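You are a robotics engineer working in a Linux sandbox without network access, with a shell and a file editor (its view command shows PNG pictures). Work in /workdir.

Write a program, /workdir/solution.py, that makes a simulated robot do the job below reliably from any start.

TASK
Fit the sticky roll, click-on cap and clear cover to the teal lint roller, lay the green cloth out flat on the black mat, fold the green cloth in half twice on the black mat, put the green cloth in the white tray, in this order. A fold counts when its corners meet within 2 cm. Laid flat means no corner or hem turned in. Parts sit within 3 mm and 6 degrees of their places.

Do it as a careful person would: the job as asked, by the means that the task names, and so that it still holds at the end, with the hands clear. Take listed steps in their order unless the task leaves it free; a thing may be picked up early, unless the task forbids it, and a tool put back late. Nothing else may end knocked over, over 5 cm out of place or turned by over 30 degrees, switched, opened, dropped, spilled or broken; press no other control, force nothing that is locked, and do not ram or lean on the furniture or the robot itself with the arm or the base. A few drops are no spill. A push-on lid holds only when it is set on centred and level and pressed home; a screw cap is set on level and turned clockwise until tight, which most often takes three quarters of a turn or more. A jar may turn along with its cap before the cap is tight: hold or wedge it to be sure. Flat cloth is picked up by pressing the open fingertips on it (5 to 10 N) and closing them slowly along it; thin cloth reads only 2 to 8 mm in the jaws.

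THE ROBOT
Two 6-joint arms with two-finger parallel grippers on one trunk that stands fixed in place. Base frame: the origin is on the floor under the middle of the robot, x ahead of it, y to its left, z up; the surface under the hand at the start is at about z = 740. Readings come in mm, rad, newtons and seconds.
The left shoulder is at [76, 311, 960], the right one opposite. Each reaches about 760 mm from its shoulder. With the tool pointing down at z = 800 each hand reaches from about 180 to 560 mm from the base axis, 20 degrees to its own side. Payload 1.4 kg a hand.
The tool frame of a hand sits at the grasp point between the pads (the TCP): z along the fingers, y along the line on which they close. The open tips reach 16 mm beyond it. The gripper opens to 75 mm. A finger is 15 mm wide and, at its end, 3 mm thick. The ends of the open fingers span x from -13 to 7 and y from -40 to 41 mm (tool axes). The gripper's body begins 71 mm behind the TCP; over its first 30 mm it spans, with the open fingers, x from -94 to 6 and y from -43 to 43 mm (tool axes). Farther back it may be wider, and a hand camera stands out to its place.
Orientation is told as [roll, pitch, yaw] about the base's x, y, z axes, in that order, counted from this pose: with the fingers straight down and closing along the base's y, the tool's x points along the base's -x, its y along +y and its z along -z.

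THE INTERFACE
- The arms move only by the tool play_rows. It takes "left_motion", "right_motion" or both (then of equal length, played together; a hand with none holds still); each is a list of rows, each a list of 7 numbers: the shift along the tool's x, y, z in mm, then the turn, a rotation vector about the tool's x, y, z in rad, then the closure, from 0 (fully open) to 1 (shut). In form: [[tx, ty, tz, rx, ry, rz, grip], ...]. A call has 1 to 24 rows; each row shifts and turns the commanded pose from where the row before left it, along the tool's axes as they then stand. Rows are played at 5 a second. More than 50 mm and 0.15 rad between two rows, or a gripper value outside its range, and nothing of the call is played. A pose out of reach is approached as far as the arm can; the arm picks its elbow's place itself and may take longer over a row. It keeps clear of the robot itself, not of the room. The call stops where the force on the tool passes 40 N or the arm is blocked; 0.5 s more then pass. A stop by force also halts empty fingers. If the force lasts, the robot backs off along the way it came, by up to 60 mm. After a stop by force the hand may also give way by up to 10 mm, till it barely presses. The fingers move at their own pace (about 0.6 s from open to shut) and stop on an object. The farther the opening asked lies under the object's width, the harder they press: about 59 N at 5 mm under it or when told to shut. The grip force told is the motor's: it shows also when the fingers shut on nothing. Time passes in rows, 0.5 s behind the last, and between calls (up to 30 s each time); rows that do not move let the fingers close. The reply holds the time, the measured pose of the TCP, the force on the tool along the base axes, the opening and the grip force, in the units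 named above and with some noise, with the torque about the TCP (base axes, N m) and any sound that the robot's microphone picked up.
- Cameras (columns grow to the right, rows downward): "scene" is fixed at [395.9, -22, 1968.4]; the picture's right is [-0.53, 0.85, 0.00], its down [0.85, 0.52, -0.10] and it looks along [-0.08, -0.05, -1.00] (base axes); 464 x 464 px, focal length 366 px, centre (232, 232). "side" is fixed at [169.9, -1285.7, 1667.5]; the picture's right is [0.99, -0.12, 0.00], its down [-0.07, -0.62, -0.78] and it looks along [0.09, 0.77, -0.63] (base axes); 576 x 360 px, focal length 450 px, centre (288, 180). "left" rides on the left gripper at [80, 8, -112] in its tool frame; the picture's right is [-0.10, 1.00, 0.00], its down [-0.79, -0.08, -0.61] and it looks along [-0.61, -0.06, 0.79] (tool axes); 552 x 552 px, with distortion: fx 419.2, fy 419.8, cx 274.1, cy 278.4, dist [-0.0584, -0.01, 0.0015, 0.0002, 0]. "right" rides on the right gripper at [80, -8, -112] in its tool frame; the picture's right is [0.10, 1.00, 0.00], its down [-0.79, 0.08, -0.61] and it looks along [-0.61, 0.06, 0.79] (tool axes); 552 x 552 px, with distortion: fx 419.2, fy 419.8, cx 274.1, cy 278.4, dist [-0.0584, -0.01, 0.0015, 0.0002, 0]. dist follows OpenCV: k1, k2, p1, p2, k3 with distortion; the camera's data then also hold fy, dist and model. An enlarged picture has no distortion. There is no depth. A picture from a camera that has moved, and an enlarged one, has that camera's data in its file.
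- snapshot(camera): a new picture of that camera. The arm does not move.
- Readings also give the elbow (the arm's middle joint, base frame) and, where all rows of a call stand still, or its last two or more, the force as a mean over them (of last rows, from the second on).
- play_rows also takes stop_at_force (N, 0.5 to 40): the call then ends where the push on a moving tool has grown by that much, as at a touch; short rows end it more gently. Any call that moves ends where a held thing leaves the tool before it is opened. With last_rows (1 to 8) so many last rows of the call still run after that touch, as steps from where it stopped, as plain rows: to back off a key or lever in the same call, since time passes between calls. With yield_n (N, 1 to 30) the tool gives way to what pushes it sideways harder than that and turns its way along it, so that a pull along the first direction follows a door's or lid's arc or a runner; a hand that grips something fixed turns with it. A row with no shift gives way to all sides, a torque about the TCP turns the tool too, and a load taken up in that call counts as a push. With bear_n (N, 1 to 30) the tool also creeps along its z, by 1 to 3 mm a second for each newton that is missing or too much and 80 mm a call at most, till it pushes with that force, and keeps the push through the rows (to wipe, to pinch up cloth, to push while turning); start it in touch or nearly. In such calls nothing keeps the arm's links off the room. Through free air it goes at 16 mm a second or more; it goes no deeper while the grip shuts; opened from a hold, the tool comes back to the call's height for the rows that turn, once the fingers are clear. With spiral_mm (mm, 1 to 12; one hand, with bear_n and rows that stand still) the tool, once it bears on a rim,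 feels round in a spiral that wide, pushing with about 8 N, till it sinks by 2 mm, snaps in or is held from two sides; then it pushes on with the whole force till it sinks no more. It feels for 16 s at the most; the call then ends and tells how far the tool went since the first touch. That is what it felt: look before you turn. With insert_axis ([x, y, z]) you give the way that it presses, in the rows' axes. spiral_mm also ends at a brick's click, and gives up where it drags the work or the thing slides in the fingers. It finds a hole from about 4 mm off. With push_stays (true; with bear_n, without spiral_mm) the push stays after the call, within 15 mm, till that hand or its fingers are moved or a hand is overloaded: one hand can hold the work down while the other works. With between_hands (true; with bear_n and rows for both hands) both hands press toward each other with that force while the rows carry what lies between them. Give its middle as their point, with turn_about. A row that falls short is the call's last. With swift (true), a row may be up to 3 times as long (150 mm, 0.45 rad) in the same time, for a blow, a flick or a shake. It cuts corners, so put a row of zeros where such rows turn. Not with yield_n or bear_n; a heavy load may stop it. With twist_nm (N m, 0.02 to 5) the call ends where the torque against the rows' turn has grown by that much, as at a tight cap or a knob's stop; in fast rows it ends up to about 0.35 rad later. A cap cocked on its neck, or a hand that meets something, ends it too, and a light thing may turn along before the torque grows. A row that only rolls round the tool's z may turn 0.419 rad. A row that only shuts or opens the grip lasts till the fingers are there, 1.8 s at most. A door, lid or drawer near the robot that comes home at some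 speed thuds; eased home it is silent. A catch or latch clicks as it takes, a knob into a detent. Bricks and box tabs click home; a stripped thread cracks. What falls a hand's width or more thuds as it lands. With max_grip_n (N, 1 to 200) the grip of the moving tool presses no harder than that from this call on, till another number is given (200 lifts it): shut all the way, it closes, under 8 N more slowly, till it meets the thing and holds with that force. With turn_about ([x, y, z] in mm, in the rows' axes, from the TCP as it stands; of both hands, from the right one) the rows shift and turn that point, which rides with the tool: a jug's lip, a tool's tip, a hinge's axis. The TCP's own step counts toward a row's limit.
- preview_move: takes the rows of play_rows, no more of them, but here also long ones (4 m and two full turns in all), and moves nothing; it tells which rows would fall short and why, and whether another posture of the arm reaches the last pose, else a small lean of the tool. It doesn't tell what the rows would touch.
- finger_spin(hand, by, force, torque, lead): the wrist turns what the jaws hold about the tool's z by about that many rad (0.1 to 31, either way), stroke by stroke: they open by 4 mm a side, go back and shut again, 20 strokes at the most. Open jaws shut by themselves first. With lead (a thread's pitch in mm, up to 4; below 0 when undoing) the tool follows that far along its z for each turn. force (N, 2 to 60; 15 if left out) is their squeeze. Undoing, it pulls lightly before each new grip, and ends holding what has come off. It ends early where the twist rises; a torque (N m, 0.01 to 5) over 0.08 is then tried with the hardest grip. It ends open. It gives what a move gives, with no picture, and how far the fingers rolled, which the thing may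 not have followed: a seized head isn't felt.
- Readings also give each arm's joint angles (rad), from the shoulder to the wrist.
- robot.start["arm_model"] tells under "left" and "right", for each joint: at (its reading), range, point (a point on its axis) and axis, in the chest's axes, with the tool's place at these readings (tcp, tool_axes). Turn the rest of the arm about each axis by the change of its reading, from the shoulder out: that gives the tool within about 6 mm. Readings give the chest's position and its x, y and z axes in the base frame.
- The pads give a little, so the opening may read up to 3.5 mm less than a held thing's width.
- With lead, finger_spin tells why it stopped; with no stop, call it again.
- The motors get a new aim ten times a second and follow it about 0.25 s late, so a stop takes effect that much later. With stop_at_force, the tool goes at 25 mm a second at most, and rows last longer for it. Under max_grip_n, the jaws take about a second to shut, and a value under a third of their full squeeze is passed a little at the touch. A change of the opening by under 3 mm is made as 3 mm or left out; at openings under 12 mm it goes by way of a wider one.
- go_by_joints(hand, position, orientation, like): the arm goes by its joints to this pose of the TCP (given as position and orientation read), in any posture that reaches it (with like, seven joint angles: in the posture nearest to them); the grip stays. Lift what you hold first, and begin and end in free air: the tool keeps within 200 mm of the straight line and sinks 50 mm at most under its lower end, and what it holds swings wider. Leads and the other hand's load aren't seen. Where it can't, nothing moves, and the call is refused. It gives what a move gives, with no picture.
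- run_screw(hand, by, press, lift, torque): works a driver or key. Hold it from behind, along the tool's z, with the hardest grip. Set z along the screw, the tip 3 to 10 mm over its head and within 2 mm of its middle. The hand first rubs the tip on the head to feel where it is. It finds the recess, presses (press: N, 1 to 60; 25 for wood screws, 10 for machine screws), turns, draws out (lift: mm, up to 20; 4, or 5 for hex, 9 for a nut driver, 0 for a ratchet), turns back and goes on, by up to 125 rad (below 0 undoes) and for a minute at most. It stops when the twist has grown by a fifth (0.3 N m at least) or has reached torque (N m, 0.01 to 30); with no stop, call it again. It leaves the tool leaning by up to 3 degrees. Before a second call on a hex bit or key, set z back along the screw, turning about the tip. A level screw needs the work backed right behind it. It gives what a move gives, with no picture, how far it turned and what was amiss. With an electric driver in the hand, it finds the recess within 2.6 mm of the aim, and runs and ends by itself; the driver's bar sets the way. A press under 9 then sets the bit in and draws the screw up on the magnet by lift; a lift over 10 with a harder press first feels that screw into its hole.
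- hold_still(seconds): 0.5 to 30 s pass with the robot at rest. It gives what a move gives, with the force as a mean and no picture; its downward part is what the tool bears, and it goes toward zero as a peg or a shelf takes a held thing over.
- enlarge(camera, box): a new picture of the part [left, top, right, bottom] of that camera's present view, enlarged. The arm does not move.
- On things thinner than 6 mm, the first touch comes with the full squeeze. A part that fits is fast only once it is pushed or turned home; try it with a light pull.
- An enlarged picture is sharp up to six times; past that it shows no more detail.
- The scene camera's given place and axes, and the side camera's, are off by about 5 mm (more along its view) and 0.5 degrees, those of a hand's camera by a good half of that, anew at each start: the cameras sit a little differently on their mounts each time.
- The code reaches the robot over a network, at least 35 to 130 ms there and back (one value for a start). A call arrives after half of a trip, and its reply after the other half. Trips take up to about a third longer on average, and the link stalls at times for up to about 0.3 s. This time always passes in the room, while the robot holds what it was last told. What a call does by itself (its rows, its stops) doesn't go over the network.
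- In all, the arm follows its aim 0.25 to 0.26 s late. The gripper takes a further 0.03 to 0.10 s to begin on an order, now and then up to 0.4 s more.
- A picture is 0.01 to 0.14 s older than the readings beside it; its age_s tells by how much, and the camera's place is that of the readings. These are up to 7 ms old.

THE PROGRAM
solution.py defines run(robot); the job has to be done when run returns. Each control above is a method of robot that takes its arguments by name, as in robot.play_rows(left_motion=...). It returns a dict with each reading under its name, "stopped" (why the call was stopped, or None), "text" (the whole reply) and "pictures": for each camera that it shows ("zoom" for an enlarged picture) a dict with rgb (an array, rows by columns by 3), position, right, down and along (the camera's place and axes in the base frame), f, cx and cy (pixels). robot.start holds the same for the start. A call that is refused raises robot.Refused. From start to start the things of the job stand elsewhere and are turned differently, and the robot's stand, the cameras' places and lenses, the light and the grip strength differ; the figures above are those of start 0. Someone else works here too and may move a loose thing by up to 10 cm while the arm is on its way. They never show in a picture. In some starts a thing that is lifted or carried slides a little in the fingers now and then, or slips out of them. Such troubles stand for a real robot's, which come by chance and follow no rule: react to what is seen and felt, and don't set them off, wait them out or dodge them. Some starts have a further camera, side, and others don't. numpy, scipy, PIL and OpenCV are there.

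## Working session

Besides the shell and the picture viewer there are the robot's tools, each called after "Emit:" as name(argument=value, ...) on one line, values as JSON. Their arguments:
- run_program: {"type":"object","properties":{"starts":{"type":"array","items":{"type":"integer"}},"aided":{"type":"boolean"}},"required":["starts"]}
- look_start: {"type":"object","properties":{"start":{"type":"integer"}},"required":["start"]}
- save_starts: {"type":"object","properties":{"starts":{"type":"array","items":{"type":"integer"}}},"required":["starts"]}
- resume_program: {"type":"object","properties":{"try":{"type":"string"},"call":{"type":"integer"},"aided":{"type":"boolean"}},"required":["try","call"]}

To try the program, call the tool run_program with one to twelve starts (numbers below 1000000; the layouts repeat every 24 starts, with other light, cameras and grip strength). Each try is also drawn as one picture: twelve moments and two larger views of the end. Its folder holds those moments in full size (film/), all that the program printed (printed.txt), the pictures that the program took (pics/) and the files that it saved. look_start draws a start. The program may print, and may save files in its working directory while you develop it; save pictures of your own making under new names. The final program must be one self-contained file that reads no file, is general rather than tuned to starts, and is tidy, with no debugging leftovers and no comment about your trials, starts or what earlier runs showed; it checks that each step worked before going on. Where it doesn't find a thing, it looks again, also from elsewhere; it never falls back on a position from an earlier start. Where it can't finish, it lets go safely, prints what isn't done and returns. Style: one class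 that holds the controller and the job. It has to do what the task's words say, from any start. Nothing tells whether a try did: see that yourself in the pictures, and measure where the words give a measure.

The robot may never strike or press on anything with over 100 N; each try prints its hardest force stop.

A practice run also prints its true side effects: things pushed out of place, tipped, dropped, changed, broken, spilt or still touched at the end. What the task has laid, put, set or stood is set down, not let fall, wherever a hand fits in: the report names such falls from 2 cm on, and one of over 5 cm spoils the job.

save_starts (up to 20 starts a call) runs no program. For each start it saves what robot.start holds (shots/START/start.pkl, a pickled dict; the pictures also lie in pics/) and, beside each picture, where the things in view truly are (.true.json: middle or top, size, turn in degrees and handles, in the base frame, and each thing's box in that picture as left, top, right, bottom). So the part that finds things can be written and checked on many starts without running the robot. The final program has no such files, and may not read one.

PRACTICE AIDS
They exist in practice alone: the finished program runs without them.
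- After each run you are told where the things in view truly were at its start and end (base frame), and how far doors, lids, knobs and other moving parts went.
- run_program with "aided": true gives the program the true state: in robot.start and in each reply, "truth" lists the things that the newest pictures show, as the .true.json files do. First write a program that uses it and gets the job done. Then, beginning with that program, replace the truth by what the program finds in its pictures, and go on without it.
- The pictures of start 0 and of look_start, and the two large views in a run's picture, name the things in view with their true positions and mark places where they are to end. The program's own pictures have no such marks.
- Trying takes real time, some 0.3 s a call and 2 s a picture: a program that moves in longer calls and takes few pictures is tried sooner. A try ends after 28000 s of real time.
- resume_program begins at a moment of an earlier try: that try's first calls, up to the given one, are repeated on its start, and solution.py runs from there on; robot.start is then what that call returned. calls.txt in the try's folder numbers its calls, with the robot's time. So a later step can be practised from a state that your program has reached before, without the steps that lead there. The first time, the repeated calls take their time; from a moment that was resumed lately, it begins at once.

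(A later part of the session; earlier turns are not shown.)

View /workdir/runs/019_start2/film.png

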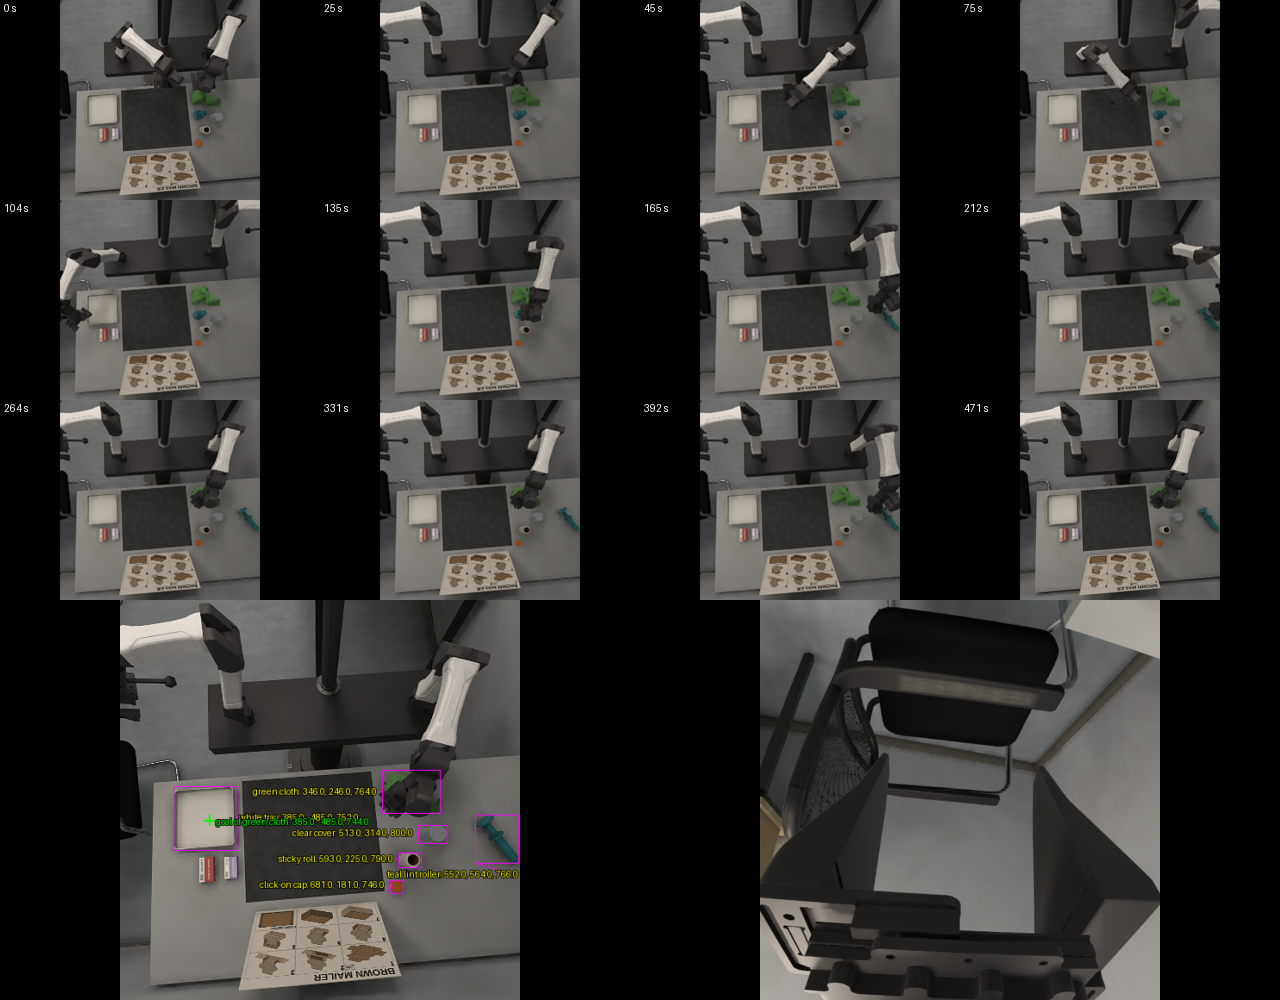

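```bash
cd /workdir && cat build.sh && wc -l src/* && cat src/a_head.py
```

```text
#!/bin/bash
# usage: build.sh [experiment file [checkpoints...]]
cd /workdir
if [ -n "$1" ]; then cat src/[a-y]_*.py dev/dbg.py "$1" > solution.py; shift
 python3 - "$@" >> solution.py <<'P'
import sys,base64,zlib,pickle
R={}
for f in sys.argv[1:]:
    b=open(f,'rb').read(); C=pickle.loads(b); R[tuple(C['reading']['left_position'])+tuple(C['reading']['right_position'])+(C['reading']['time'],)]=base64.b64encode(zlib.compress(b)); print(f,'resume at call',C['n'],file=sys.stderr)
print('RESUMES=',R)
P
else cat src/[a-z]_*.py > solution.py; fi
python3 -m py_compile solution.py && date
   364 src/a_head.py
   209 src/b_parts.py
   190 src/b_shape.py
   425 src/c_ctrl.py
   352 src/d_roller.py
   417 src/e_cloth.py
  1957 total
"""Assembles a lint roller, then spreads, folds and stows a cloth with two soft arms.

Lengths are in mm, angles in rad, poses are 4 x 4 matrices in the base frame.
"""
import itertools

import cv2
import numpy as np
from scipy import ndimage, optimize
from scipy.spatial.transform import Rotation

deg = np.radians
UP = np.array([0.0, 0.0, 1.0])
HANDS = ("left", "right")
SIDE = {"left": 1.0, "right": -1.0}
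OTHER = {"left": "right", "right": "left"}

# The arms. Joint order: base, shoulder, elbow, wrist pitch, wrist yaw, roll.
TOOL_DOWN = np.diag([-1.0, 1.0, -1.0])
TOOL_AHEAD = np.array([[0.0, 0.0, 1.0], [0.0, 1.0, 0.0], [-1.0, 0.0, 0.0]])
LINKS = np.array([[20.0, 0, 0], [0, 0, 264.0], [245.0, 0, 60.0], [74.0, 0, 0]])
WRIST_TO_TCP = np.array([44.0, 0.0, 166.3])
JOINT_LOW = np.array([-2.4, -0.55, -1.10, -1.47, -1.45, -1.98])
JOINT_HIGH = np.array([2.4, 2.0, 1.40, 1.47, 1.45, 1.98])
STIFFNESS = np.array([75e3, 75e3, 75e3, 17e3, 17e3, 17e3])  # N mm per rad
FRICTION_LAG = deg([0.25, 0.72, 0.42, 0.35, 0.30, 0.32])
MOTOR_PLAY = deg([0.16, 0.05, 0.01, 0.02, 0.06, 0.04])  # the link trails the motor
WEIGHT_PLAY = deg([0.0, 0.05, 0.0, 0.13, 0.08, 0.07])  # the link hangs on one flank of its gears
FLEX = deg([0.0, 0.05, 0.0, 0.25, 0.36, 0.0])  # per N m
OPENING = 75.0
TIP = 16.0
PINCH_FORCE, PAT_FORCE = 11.5, 8.0  # N, as asked of the motors; their friction takes a part
GENTLE_GRIP, FIRM_GRIP = 10.0, 28.0  # N

# Straight pieces of a finger's outline as its camera sees it: two ends and the way outward,
# each as (x, distance from the pad's face, z).
FINGER_EDGES = np.array([
    [[4.6, 0.4, 16.0], [4.6, 1.2, 16.0], [1, 0, 1]],
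    [[4.0, 4.7, 12.0], [5.0, 7.4, -8.0], [0, 1, 0]],
    [[6.0, 10.1, -19.0], [6.0, 19.8, -42.0], [0, 1, 0]],
    [[-2.9, 0.0, 14.5], [-7.0, 0.0, 11.0], [0, -1, 0]],
    [[-15.9, 0.0, 1.0], [-37.2, 0.0, -32.0], [0, -1, 0]]])

TABLE = 740.0
MAT_SIZE = np.array([440.0, 490.0])
CLOTH_SIDE = 315.0
PINCH, INSET = 40.0, 14.0  # from which opening, and how far inside its edges, one layer is pinched
WIDE_PINCH, WIDE_INSET = 66.0, 23.0  # the same for two layers
CREASE = 4.0  # the length of cloth that a pinch takes up for good
STAGGER = 4.0  # the first fold ends so far to the right, as the inner layer comes out longer in the second
MEETING = 16.5  # corners that look farther apart are folded anew
SPRING = 56.0  # how far beyond the fingertips a folded end of two layers comes to lie
# Distance ahead and height of the fingertips as they lay the hanging cloth down. The way is flat
# where the lower hem touches, so that the hem trails and is not tucked under.
LAYING = ((380, 335), (380, 300), (355, 290), (330, 280), (305, 270), (280, 255), (250, 230), (35, 17), (0, 5))
STROKE = ((0.0, 0.75), (0.45, 0.6), (0.7, 0.3), (0.75, 0.0))  # the way over a flap, in shares of its length
FINE = 4  # points of a joint path between two stations
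SQUARE = np.array([[-1.0, -1.0], [1.0, -1.0], [1.0, 1.0], [-1.0, 1.0]])
TRAY_SIDE, TRAY_FLOOR, TRAY_RIM = 212.0, 4.0, 25.0
TABLE_LOW, TABLE_HIGH = np.array([-240.0, -560.0]), np.array([450.0, 900.0])  # from the mat's middle


class Trouble(Exception):
    """A step of the job could not be done."""


# ---------------------------------------------------------------- geometry

def unit(vectors):
    vectors = np.asarray(vectors, float)
    return vectors / np.maximum(np.linalg.norm(vectors, axis=-1, keepdims=True), 1e-9)


def turn(axis, angle):
    """Rotation matrices about the x, y or z axis (0, 1, 2)."""
    angle = np.asarray(angle, float)
    i, j = (axis + 1) % 3, (axis + 2) % 3
    matrix = np.zeros(angle.shape + (3, 3))
    matrix[..., axis, axis] = 1.0
    matrix[..., i, i] = matrix[..., j, j] = np.cos(angle)
    matrix[..., j, i] = np.sin(angle)
    matrix[..., i, j] = -np.sin(angle)
    return matrix


def make_pose(position, rotation):
    position, rotation = np.asarray(position, float), np.asarray(rotation, float)
    pose = np.zeros(np.broadcast_shapes(position.shape[:-1], rotation.shape[:-2]) + (4, 4))
    pose[..., :3, :3], pose[..., :3, 3], pose[..., 3, 3] = rotation, position, 1.0
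    return pose


def small_pose(shift_and_turn):
    return make_pose(shift_and_turn[..., :3], Rotation.from_rotvec(shift_and_turn[..., 3:]).as_matrix())


def tool_pose(position, yaw, tilt, roll=0.0):
    """The tool at a point, its fingers leaning by `tilt` from straight down toward `yaw`."""
    return make_pose(position, turn(2, yaw) @ turn(1, -np.asarray(tilt)) @ turn(0, roll) @ TOOL_DOWN)


def shifted(pose, shift):
    return make_pose(pose[..., :3, 3] + shift, pose[..., :3, :3])


def backed(pose, distance):
    """A tool pose drawn back along the fingers."""
    return shifted(pose, -distance * pose[..., :3, 2])


def transform(pose, points):
    return np.asarray(points, float) @ np.swapaxes(pose[..., :3, :3], -1, -2) + pose[..., None, :3, 3]


def rotation_between(start, end):
    """The rotation vector from one pose to another, in the axes of the first."""
    return Rotation.from_matrix(start[:3, :3].T @ end[:3, :3]).as_rotvec()


def blend(start, end, fractions):
    """Poses on the straight way between two poses."""
    fractions = np.asarray(fractions, float)[:, None]
    turns = Rotation.from_rotvec(fractions * rotation_between(start, end)).as_matrix()
    return make_pose(start[:3, 3] + fractions * (end[:3, 3] - start[:3, 3]), start[:3, :3] @ turns)


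def along_polyline(corners, fractions):
    """Points at given fractions of each side of an open polyline, with the sides' directions."""
    sides = np.diff(corners, axis=0)
    points = corners[:-1, None] + np.asarray(fractions)[None, :, None] * sides[:, None]
    return points.reshape(-1, corners.shape[1]), np.repeat(unit(sides), len(fractions), axis=0)


def resampled(path, count):
    """A path with so many points, spread evenly over those that it has."""
    places = np.linspace(0, len(path) - 1, count)
    return np.column_stack([np.interp(places, np.arange(len(path)), column) for column in np.transpose(path)])


def robust_fit(misfits, start, rounds=4, soft=1.5):
    """Parameters that make the misfits small, outliers aside; each is expected to be 0 +- 1."""
    values, identity = np.array(start, float), np.eye(len(start))
    for _ in range(rounds):
        base = misfits(values)
        slopes = np.column_stack([(misfits(values + 1e-3 * step) - base) / 1e-3 for step in identity])
        change = np.zeros(len(values))
        for _ in range(6):
            weighted = slopes.T / (1.0 + ((base + slopes @ change) / soft) ** 2)
            change = -np.linalg.solve(weighted @ slopes + identity, weighted @ base + values)
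        values = values + change
    return values


# ---------------------------------------------------------------- kinematics

def arm_base(hand):
    return np.array([60.0, 300.0 * SIDE[hand], 960.0])


def bearing(hand, place):
    """The direction in which an arm reaches for a place."""
    away = np.asarray(place)[..., :2] - arm_base(hand)[:2]
    return np.arctan2(away[..., 1], away[..., 0])


def arm_chain(hand, joints):
    """Tool pose, the places of base, shoulder, elbow, wrist pitch and wrist, and the joint axes."""
    joints = np.asarray(joints, float)
    swing = turn(2, joints[..., 0])
    pitches = np.cumsum(joints[..., 1:4], axis=-1)
    frames = [swing] + [swing @ turn(1, pitches[..., i]) for i in range(3)]
    places = [np.broadcast_to(arm_base(hand), joints.shape[:-1] + (3,))]
    for frame, link in zip(frames, LINKS):
        places.append(places[-1] + frame @ link)
    rotation = frames[3] @ turn(2, joints[..., 4]) @ turn(0, joints[..., 5]) @ TOOL_AHEAD
    axes = [swing[..., 2]] + [swing[..., 1]] * 3 + [frames[3][..., 2], rotation[..., 2]]
    pose = make_pose(places[4] + rotation @ WRIST_TO_TCP, rotation)
    return pose, np.stack(places, axis=-2), np.stack(axes, axis=-2)


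def forward(hand, joints):
    return arm_chain(hand, joints)[0]


def inverse(hand, pose):
    """Joint angles for tool poses; a pose out of reach gives a stretched elbow."""
    rotation = pose[..., :3, :3]
    wrist = pose[..., :3, 3] - rotation @ WRIST_TO_TCP - arm_base(hand)
    swing = np.arctan2(wrist[..., 1], wrist[..., 0])
    local = turn(2, -swing) @ rotation @ TOOL_AHEAD.T
    pitch = np.arctan2(-local[..., 2, 0], local[..., 0, 0])
    yaw = np.arcsin(np.clip(local[..., 1, 0], -1, 1))
    roll = np.arctan2(-local[..., 1, 2], local[..., 1, 1])
    out = np.hypot(wrist[..., 0], wrist[..., 1]) - LINKS[0, 0] - LINKS[3, 0] * np.cos(pitch)
    high = wrist[..., 2] + LINKS[3, 0] * np.sin(pitch)
    upper, fore = np.linalg.norm(LINKS[1:3], axis=1)
    bend = np.arccos(np.clip((out ** 2 + high ** 2 - upper ** 2 - fore ** 2) / (2 * upper * fore), -1, 1))
    shoulder = np.arctan2(out, high) - np.arctan2(fore * np.sin(bend), upper + fore * np.cos(bend))
    elbow = bend - np.arctan2(LINKS[2, 0], LINKS[2, 2])
    return np.stack([swing, shoulder, elbow, pitch - shoulder - elbow, yaw, roll], axis=-1)


def jacobian(hand, joints):
    """Shift of the TCP for each radian of each joint, one row a joint."""
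    pose, places, axes = arm_chain(hand, joints)
    return np.cross(axes, pose[..., None, :3, 3] - places[..., [0, 1, 2, 3, 4, 4], :])


def sag(hand, joints):
    """How far the arm's weight turns each link away from its motor."""
    pose, places, axes = arm_chain(hand, joints)
    masses = [(places[..., 1:3, :].mean(axis=-2), 1.2, 1), (places[..., 2:4, :].mean(axis=-2), 1.0, 2),
              (places[..., 4, :], 0.85, 3), (transform(pose, [[-40, 0, -90]])[..., 0, :], 0.7, 5)]
    torques = np.zeros(axes.shape[:-1])
    for centre, mass, last in masses:
        levers = centre[..., None, :] - places[..., [0, 1, 2, 3, 4, 4], :]
        torques += np.sum(np.cross(levers, -0.00981 * mass * UP) * axes, axis=-1) * (np.arange(6) <= last)
    return FLEX * torques + WEIGHT_PLAY * np.tanh(torques / 0.05)


def base_error(hand, shift_and_turn):
    """The motion that takes an arm from its nominal place to its true one."""
    base = arm_base(hand)
    return shifted(small_pose(shift_and_turn), base) @ make_pose(-base, np.eye(3))


def hand_spheres(width):
    """The gripper with its camera as spheres (x, y, z, radius) in the tool frame."""
    spheres = [(80, 0, -114, 22), (55, 0, -117, 11), (30, 0, -119, 9), (5, 0, -121, 9),
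               (-44, 0, -115, 35), (-44, 0, -150, 35), (-44, 0, -185, 35), (-86, 0, -105, 18)]
    spheres += [(x, y, -86, 15) for x in (-8, -35, -62, -82) for y in (-31, 0, 31)]
    for z, thick, xs in ((12, 4, (2, -4)), (0, 8, (2, -12)), (-15, 12, (0, -16, -30)),
                         (-32, 18, (-3, -25, -48)), (-50, 24, (-6, -30, -55, -80)),
                         (-68, 26, (-7, -35, -62, -82))):
        spheres += [(x, side * (width + thick) / 2, z, thick / 2) for x in xs for side in (-1, 1)]
    return np.array(spheres, float)


def arm_spheres(hand, joints, in_hand):
    """Centres and radii of spheres that cover the arm and those given in the tool frame."""
    pose, places, axes = arm_chain(hand, joints)
    shoulder, elbow, pitch, wrist = (places[..., i, :] for i in range(1, 5))
    links = [(wrist + 62 * axes[..., 4, :], 42), (pitch, 42), (elbow, 52)]
    links += [(elbow + (pitch - elbow) * t, 42) for t in (0.2, 0.4, 0.6, 0.8)]
    links += [(shoulder + (elbow - shoulder) * t, 40) for t in (0.4, 0.7)]
    centres = np.concatenate([transform(pose, in_hand[:, :3]),
                              np.stack([centre for centre, _ in links], axis=-2)], axis=-2)
    return centres, np.concatenate([in_hand[:, 3], [radius for _, radius in links]])


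# ---------------------------------------------------------------- pictures

def camera_pose(picture):
    axes = np.column_stack([picture["right"], picture["down"], picture["along"]])
    return make_pose(picture["position"], Rotation.from_matrix(axes).as_matrix())


def project(view, points, pose=None):
    """Pixel places of points; those behind the camera come out far off the picture."""
    pose = view["pose"] if pose is None else pose
    local = (np.asarray(points, float) - pose[:3, 3]) @ pose[:3, :3]
    depth = local[..., 2:]
    return np.where(depth > 5.0, view["f"] * local[..., :2] / np.maximum(depth, 5.0) + view["centre"], -1e4)


def rays(view, pixels):
    flat = (np.asarray(pixels, float) - view["centre"]) / view["f"]
    return unit(np.concatenate([flat, np.ones(flat.shape[:-1] + (1,))], axis=-1) @ view["pose"][:3, :3].T)


def at_height(view, pixels, z):
    """The points at height z that are seen at these pixels."""
    origin, directions = view["pose"][:3, 3], rays(view, pixels)
    return origin + directions * (np.asarray(z)[..., None] - origin[2]) / np.minimum(directions[..., 2:], -1e-3)


def sample(image, pixels, outside=np.nan):
    return ndimage.map_coordinates(image, [pixels[..., 1] - 0.5, pixels[..., 0] - 0.5], order=1, cval=outside)


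def brightness(view, blur=1.0):
    return ndimage.gaussian_filter(np.log(view["rgb"].astype(np.float32).mean(axis=2) + 8.0), blur)


def plan_image(view, low, high, z, step):
    """The picture drawn on the level plane at height z; rows run along x, columns along y."""
    xs, ys = np.arange(low[0], high[0], step), np.arange(low[1], high[1], step)
    grid = np.stack(np.broadcast_arrays(xs[:, None], ys[None, :], z), axis=-1)
    pixels = (project(view, grid) - 0.5).astype(np.float32)
    return cv2.remap(view["rgb"], pixels[..., 0], pixels[..., 1], cv2.INTER_LINEAR)


def outward_normals(view, points, tangents, outward):
    """Pixel places of outline points, and the outline's outward normals in the picture."""
    pixels = project(view, points)
    along = unit(project(view, points + 0.2 * tangents) - pixels)
    normals = np.column_stack([-along[:, 1], along[:, 0]])
    facing = np.sum((project(view, points + 0.2 * outward) - pixels) * normals, axis=1)
    return pixels, normals * np.where(facing < 0, -1.0, 1.0)[:, None]


def rising_edges(image, pixels, normals, reach, least, share=0.0):
    """The first rise of `image` along each normal that has a share of the steepest one there.

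    Returns the places of the rises and which of them were found.
    """
    steps = np.arange(-reach, reach + 0.25, 0.5)
    profile = sample(image, pixels[:, None] + steps[None, :, None] * normals[:, None])
    rise = np.nan_to_num(profile[:, 4:] - profile[:, :-4], nan=-1.0)
    columns, rows = np.arange(rise.shape[1]), np.arange(len(rise))
    first = (rise > np.maximum(least, share * rise.max(axis=1, keepdims=True))).argmax(axis=1)[:, None]
    peak = np.where((columns >= first) & (columns < first + 10), rise, -1.0).argmax(axis=1)
    inner = np.clip(peak, 1, len(columns) - 2)
    before, top, after = (rise[rows, inner + k] for k in (-1, 0, 1))
    found = (top > least) & (peak == inner) & (before > 0) & (after > 0)
    fine = np.clip((before - after) / (2 * np.minimum(before - 2 * top + after, -1e-6)), -1, 1)
    return pixels + (steps[inner + 2] + 0.5 * fine)[:, None] * normals, found


def finger_outline(width):
    """Points on the outline of both fingers in the tool frame, with tangents and outward ways."""
    parts = []
    for mirror in ([1, -1, 1], [1, 1, 1]):
        for edge in FINGER_EDGES:
            points, tangents = along_polyline((edge[:2] + [0, width / 2, 0]) * mirror, np.linspace(0, 1, 4))
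            parts.append((points, tangents, np.tile(edge[2] * mirror, (len(points), 1))))
    return [np.concatenate(column) for column in zip(*parts)]


def mat_outline(mat, count=40):
    """Points on the edge of a mat given as (x, y, yaw), with tangents and outward ways."""
    square = np.array([[-1, -1, 0], [1, -1, 0], [1, 1, 0], [-1, 1, 0], [-1, -1, 0]]) * np.append(MAT_SIZE / 2, 0)
    corners = square @ turn(2, mat[2]).T + [mat[0], mat[1], TABLE]
    points, tangents = along_polyline(corners, np.linspace(0.02, 0.98, count))
    return points, tangents, np.cross(tangents, UP)


def gripper_mask(view, width):
    """The pixels of a hand camera's picture that its own gripper may cover."""
    mask = np.zeros(view["rgb"].shape[:2], np.uint8)
    finger = np.array([[8, -2, 19], [8, 7, 19], [-13, -2, 11], [8, 11, -12], [-50, -2, -45],
                       [8, -2, -72], [8, 28, -50], [8, 28, -75]]) + [0, width / 2, 0]
    body = np.array([[x, y, z] for x in (-60, 8) for y in (-70, 70) for z in (-63, -105)])
    for solid in (finger, finger * [1, -1, 1], body):
        outline = cv2.convexHull(project(view, solid, view["mount"]).astype(np.int32))
        cv2.fillConvexPoly(mask, outline, 1)
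    return mask


def in_sight(mask, pixels, border=4):
    """Which pixels lie in the picture and off the mask."""
    height, width = mask.shape
    inside = np.all((pixels > border) & (pixels < [width - border, height - border]), axis=-1)
    index = np.where(inside[..., None], pixels, 0).astype(int)
    return inside & (mask[index[..., 1], index[..., 0]] == 0)


def blobs(mask, least):
    """The connected patches of a mask that have at least so many pixels, largest first."""
    _, labels, stats, _ = cv2.connectedComponentsWithStats(mask.astype(np.uint8))
    order = np.argsort(-stats[1:, cv2.CC_STAT_AREA]) + 1
    return [labels == label for label in order if stats[label, cv2.CC_STAT_AREA] >= least]
```

```bash
cd /workdir && cat src/b_parts.py
```

```text
# ---------------------------------------------------------------- round parts

# Profiles from foot to top as (radius, height, whether the ring there shows as an edge).
PROFILES = {
    "roller": np.array([(0, 0, 0), (34, 0, 0), (34, 6, 1), (14, 14, 0), (11, 30, 0), (13, 62, 0), (27.5, 66, 0),
                        (27.5, 73, 1), (26.5, 74, 0), (17, 74, 0), (17, 171, 1), (14, 174, 1), (8, 174, 0),
                        (8, 182.3, 1), (6.8, 183.5, 0), (0, 183.5, 0)]),
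    "roll": np.array([(0, 0, 0), (24, 0, 1), (24, 100, 1), (18, 100, 1), (0, 100, 0)], float),
    "cap": np.array([(0, 0, 0), (21, 0, 1), (21, 11.5, 0), (19.5, 13, 0), (0, 13, 0)]),
    "cover": np.array([(0, 0, 0), (27.5, 0, 1), (27.5, 5.5, 1), (27.5, 118.4, 1), (25.9, 120, 1), (0, 120, 0)])}
# Where each part is held: its width and the height there, and the point of the tool that goes to its axis.
GRIPS = {"roller": (34.0, 150.0, (-3, 0, 0)), "roll": (48.0, 70.0, (-3, 0, 0)),
         "cap": (42.0, 8.0, (-1, 0, 12)), "cover": (55.0, 88.0, (-3, 0, 0))}
SEATS = {"roll": 74.0, "cap": 175.0, "cover": 74.0}  # height of each part's foot on the roller


def part_height(name):
    return PROFILES[name][-1, 1]


def part_radius(name):
    return PROFILES[name][:, 0].max()


def standing(place, height=0.0, yaw=0.0):
    """The pose of an upright part whose foot is so high over a place."""
    return make_pose(place + height * UP, turn(2, yaw))


def on_table(points):
    return np.insert(np.asarray(points, float)[..., :2], 2, TABLE, axis=-1)


def around(place, radius, low, high):
    """The corners of an upright box about a place, between two heights over the table."""
    return np.array([[place[0] + x, place[1] + y, TABLE + z]
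                     for x in (-radius, radius) for y in (-radius, radius) for z in (low, high)])


def part_spheres(name):
    """Small spheres (x, y, z, radius) that line a part's surface."""
    radii, heights, _ = PROFILES[name].T
    levels = np.linspace(6.5, heights[-1] - 6.5, int(heights[-1] / 25) + 1)
    angles = np.linspace(0, 2 * np.pi, 8, endpoint=False)
    return np.array([[radius * np.cos(angle), radius * np.sin(angle), z, 6.5]
                     for z, radius in zip(levels, np.interp(levels, heights, radii) - 5.0) for angle in angles])


def nominal_holds(name):
    """Ways to hold an upright part, as poses of the tool in the part's frame."""
    _, height, pad = GRIPS[name]
    poses = tool_pose([0.0, 0.0, height], 0.0, deg(np.arange(10, 71, 5)))
    return shifted(poses, -poses[:, :3, :3] @ pad)


def body_outline(profile, eye):
    """Points and tangents of the edges of a round body that face an eye, in the body's frame."""
    radii, heights, shows = profile.T
    widening, rise = np.diff(radii), np.diff(heights)
    distance, facing = np.hypot(eye[0], eye[1]), np.arctan2(eye[1], eye[0])
    points, tangents = [], []
    for i in range(1, len(profile) - 1):
        angles = np.linspace(-np.pi, np.pi, int(2.5 * radii[i]), endpoint=False)
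        below, above = (rise[k] * (distance * np.cos(angles) - radii[i]) > widening[k] * (eye[2] - heights[i])
                        for k in (i - 1, i))
        angles = angles[(below != above) | (below & (shows[i] > 0))] + facing
        flat = np.column_stack([np.cos(angles), np.sin(angles), 0 * angles])
        points.append(radii[i] * flat + heights[i] * UP)
        tangents.append(np.cross(UP, flat))
        if rise[i] > 5.0 and widening[i] == 0 and distance > radii[i]:
            levels = np.arange(heights[i] + 1.5, heights[i + 1], 2.5)
            for angle in facing + np.arccos(radii[i] / distance) * np.array([-1, 1]):
                points.append(radii[i] * np.array([np.cos(angle), np.sin(angle), 0]) + np.outer(levels, UP))
                tangents.append(np.tile(UP, (len(levels), 1)))
    return np.vstack(points), np.vstack(tangents)


def hidden(points, eye, name, pose):
    """Which points a part hides from an eye."""
    lengths = np.arange(3.0, 220.0, 3.0)[:, None, None]
    probes = transform(np.linalg.inv(pose), points + lengths * unit(eye - points))
    radii = np.interp(probes[..., 2], PROFILES[name][:, 1], PROFILES[name][:, 0], left=0, right=0)
    return np.any(np.hypot(probes[..., 0], probes[..., 1]) < radii - 0.3, axis=0)


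def seen_outline(view, group, pose, blockers=()):
    """The visible edges of parts stacked as [(name, height)], in the frame of the group."""
    eye = transform(np.linalg.inv(pose), [view["pose"][:3, 3]])[0]
    solids = [(name, make_pose(height * UP, np.eye(3))) for name, height in group]
    outlines = [body_outline(PROFILES[name], eye - height * UP) for name, height in group]
    points = np.vstack([outline[0] + height * UP for outline, (_, height) in zip(outlines, group)])
    tangents = np.vstack([outline[1] for outline in outlines])
    seen = in_sight(view["mask"], project(view, transform(pose, points)), 8)
    for name, place in solids + [(name, np.linalg.inv(pose) @ place) for name, place in blockers]:
        if name != "cover":
            seen &= ~hidden(points, eye, name, place)
    return points[seen], tangents[seen]


def edge_normals(view, pose, points, tangents):
    return outward_normals(view, transform(pose, points), tangents @ pose[:3, :3].T, np.zeros(3))


def lookup(image, pixels):
    pixels = (pixels - 0.5).astype(np.float32)
    return cv2.remap(image, pixels[..., 0], pixels[..., 1], cv2.INTER_LINEAR, borderMode=cv2.BORDER_REPLICATE)


def edge_field(image, blur):
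    """For each pixel how clearly an edge runs through it, as cosine and sine of twice its direction."""
    smooth = np.log(cv2.GaussianBlur(image.astype(np.float32), (0, 0), 1.3) + 12.0)
    down, across = np.gradient(smooth, axis=(0, 1))
    strength = np.sum(across ** 2 + down ** 2, axis=2, keepdims=True) + 0.012 ** 2
    field = np.dstack([np.sum(across ** 2 - down ** 2, axis=2), np.sum(2 * across * down, axis=2)]) / strength
    return cv2.GaussianBlur(field, (0, 0), blur)


def best_match(view, outline, pose, candidates, blur):
    """Of several poses near a given one, that whose outline follows the picture's edges best."""
    points, tangents = (part[::max(1, len(part) // 120)] for part in outline)
    x, y = edge_normals(view, pose, points, tangents)[1].T
    field = lookup(edge_field(view["rgb"], blur), project(view, transform(candidates, points)))
    return candidates[np.sum(field * np.column_stack([x * x - y * y, 2 * x * y]), axis=(1, 2)).argmax()]


def nearest_edges(image, pixels, normals, reach):
    """The clear change of colour that is nearest to each pixel along its normal, and whether there is one."""
    steps = np.arange(-reach - 1.5, reach + 1.75, 0.5)
    sideways = normals[:, None, ::-1] * [1, -1]
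    profile = np.mean([lookup(image, pixels[:, None] + steps[:, None] * normals[:, None] + offset * sideways)
                       for offset in (-2, 0, 2)], axis=0)
    slope = np.linalg.norm(profile[:, 4:] - profile[:, :-4], axis=2) / (profile.mean(axis=(1, 2))[:, None] + 20.0)
    before, top, after = slope[:, :-2], slope[:, 1:-1], slope[:, 2:]
    worth = np.where((top >= before) & (top > after), top / (top + 0.15) * np.exp(-(steps[3:-3] / reach) ** 2), 0.0)
    at = np.arange(len(pixels)), worth.argmax(axis=1)
    fine = (before[at] - after[at]) / (2 * np.minimum(before[at] - 2 * top[at] + after[at], -1e-9))
    return pixels + (steps[3:-3][at[1]] + 0.5 * fine)[:, None] * normals, (worth[at] > 0) & (top[at] > 0.03)


def fit_body(view, group, pose, spread, search=(), pivot=0.0, blockers=()):
    """The pose of stacked parts that fits the picture's edges, and the share of their outline that is found.

    `spread` tells how far the given pose may be off in each shift and turn about a point of the axis,
    and how far the body may be squeezed along its y; `search` lists (index into these, values) to try first.
    """
    lift = make_pose(pivot * UP, np.eye(3))
    outline = seen_outline(view, group, pose, blockers)
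    if len(outline[0]) < 25:
        return pose, 0.0
    scale = view["f"] / np.linalg.norm(transform(pose, outline[0]).mean(axis=0) - view["pose"][:3, 3])
    if search:
        grids = np.meshgrid(*[values for _, values in search])
        changes = np.zeros((grids[0].size, 6))
        changes[:, [index for index, _ in search]] = np.column_stack([grid.ravel() for grid in grids])
        candidates = pose @ lift @ small_pose(changes) @ np.linalg.inv(lift)
        pose = best_match(view, outline, pose, candidates, max(1.0, 0.5 * scale))
    image, start, scaled = cv2.GaussianBlur(view["rgb"].astype(np.float32), (0, 0), 0.8), pose @ lift, np.zeros(7)

    def moved(values):
        squeeze = np.diag(1.0 + values[6] * spread[6] * np.array([1, -1, 0, 0]))
        return start @ small_pose((values * spread)[:6]) @ squeeze @ np.linalg.inv(lift)

    def misfits(values):
        return np.sum((project(view, transform(moved(values), points)) - places) * normals, axis=1) * found

    for reach in (2.0, 1.2, 0.8):
        points, tangents = seen_outline(view, group, moved(scaled), blockers)
        if len(points) < 25:
            return pose, 0.0
        pixels, normals = edge_normals(view, moved(scaled), points, tangents)
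        places, found = nearest_edges(image, pixels, normals, max(3, round(reach * scale)))
        noise, weight = max(1.0, 0.6 * reach * scale), np.sqrt(min(1.0, 60 / len(points)))
        scaled = robust_fit(lambda values: weight * misfits(values) / noise, scaled, rounds=2, soft=0.6 * weight)
    return moved(np.append(scaled[:6], 0.0)), np.mean(found & (np.abs(misfits(scaled)) < max(0.8, 0.4 * scale)))




# ---------------------------------------------------------------- finding things

# Colours as the logarithms of red and of blue over green, with how far each may be off.
TINTS = {"roller": (-0.75, 0.03, 0.35), "roll": (0.2, -0.2, 0.22), "cap": (0.64, -0.74, 0.3),
         "cover": (-0.05, 0.01, 0.05), "cloth": (-0.5, -0.65, 0.4)}
LANDMARKS = {"roller": (34.0, 6.0), "roll": (24.0, 100.0), "cap": (21.0, 12.0), "cover": (27.5, 119.0)}  # rings


def chroma(image):
    logs = np.log(cv2.GaussianBlur(image.astype(np.float32), (0, 0), 1.0) + 6.0)
    return logs[..., [0, 2]] - logs[..., 1:2]


def tinted(image, cast, name):
    """Which pixels have the colour of a thing."""
    return np.linalg.norm(chroma(image) - cast - TINTS[name][:2], axis=2) < TINTS[name][2]


def spot_standing(view, name, low, high, count=4):
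    """The likeliest places of an upright part: rings of its size and colour."""
    (radius, height), step = LANDMARKS[name], 1.5
    plan = plan_image(view, low, high, TABLE + height, step)
    rows, columns = np.mgrid[-26:27, -26:27] * step
    distance, twice = np.hypot(rows, columns), 2 * np.arctan2(rows, columns)
    ring, disc = np.exp(-((distance - radius) / step) ** 2), 1.0 * (distance < radius)
    field = edge_field(plan, 0.8)
    score = sum(cv2.filter2D(field[..., i], -1, ring * wave(twice) / ring.sum()) for i, wave in enumerate((np.cos, np.sin)))
    colour = cv2.filter2D(tinted(plan, view["cast"], name).astype(np.float32), -1, disc / disc.sum())
    score = np.maximum(score, 0) * np.minimum(colour, 0.4)
    peaks = np.argwhere((score == ndimage.maximum_filter(score, 15)) & (score > 0.04))
    return on_table(low + step * peaks[np.argsort(-score[tuple(peaks.T)])])[:count]
```

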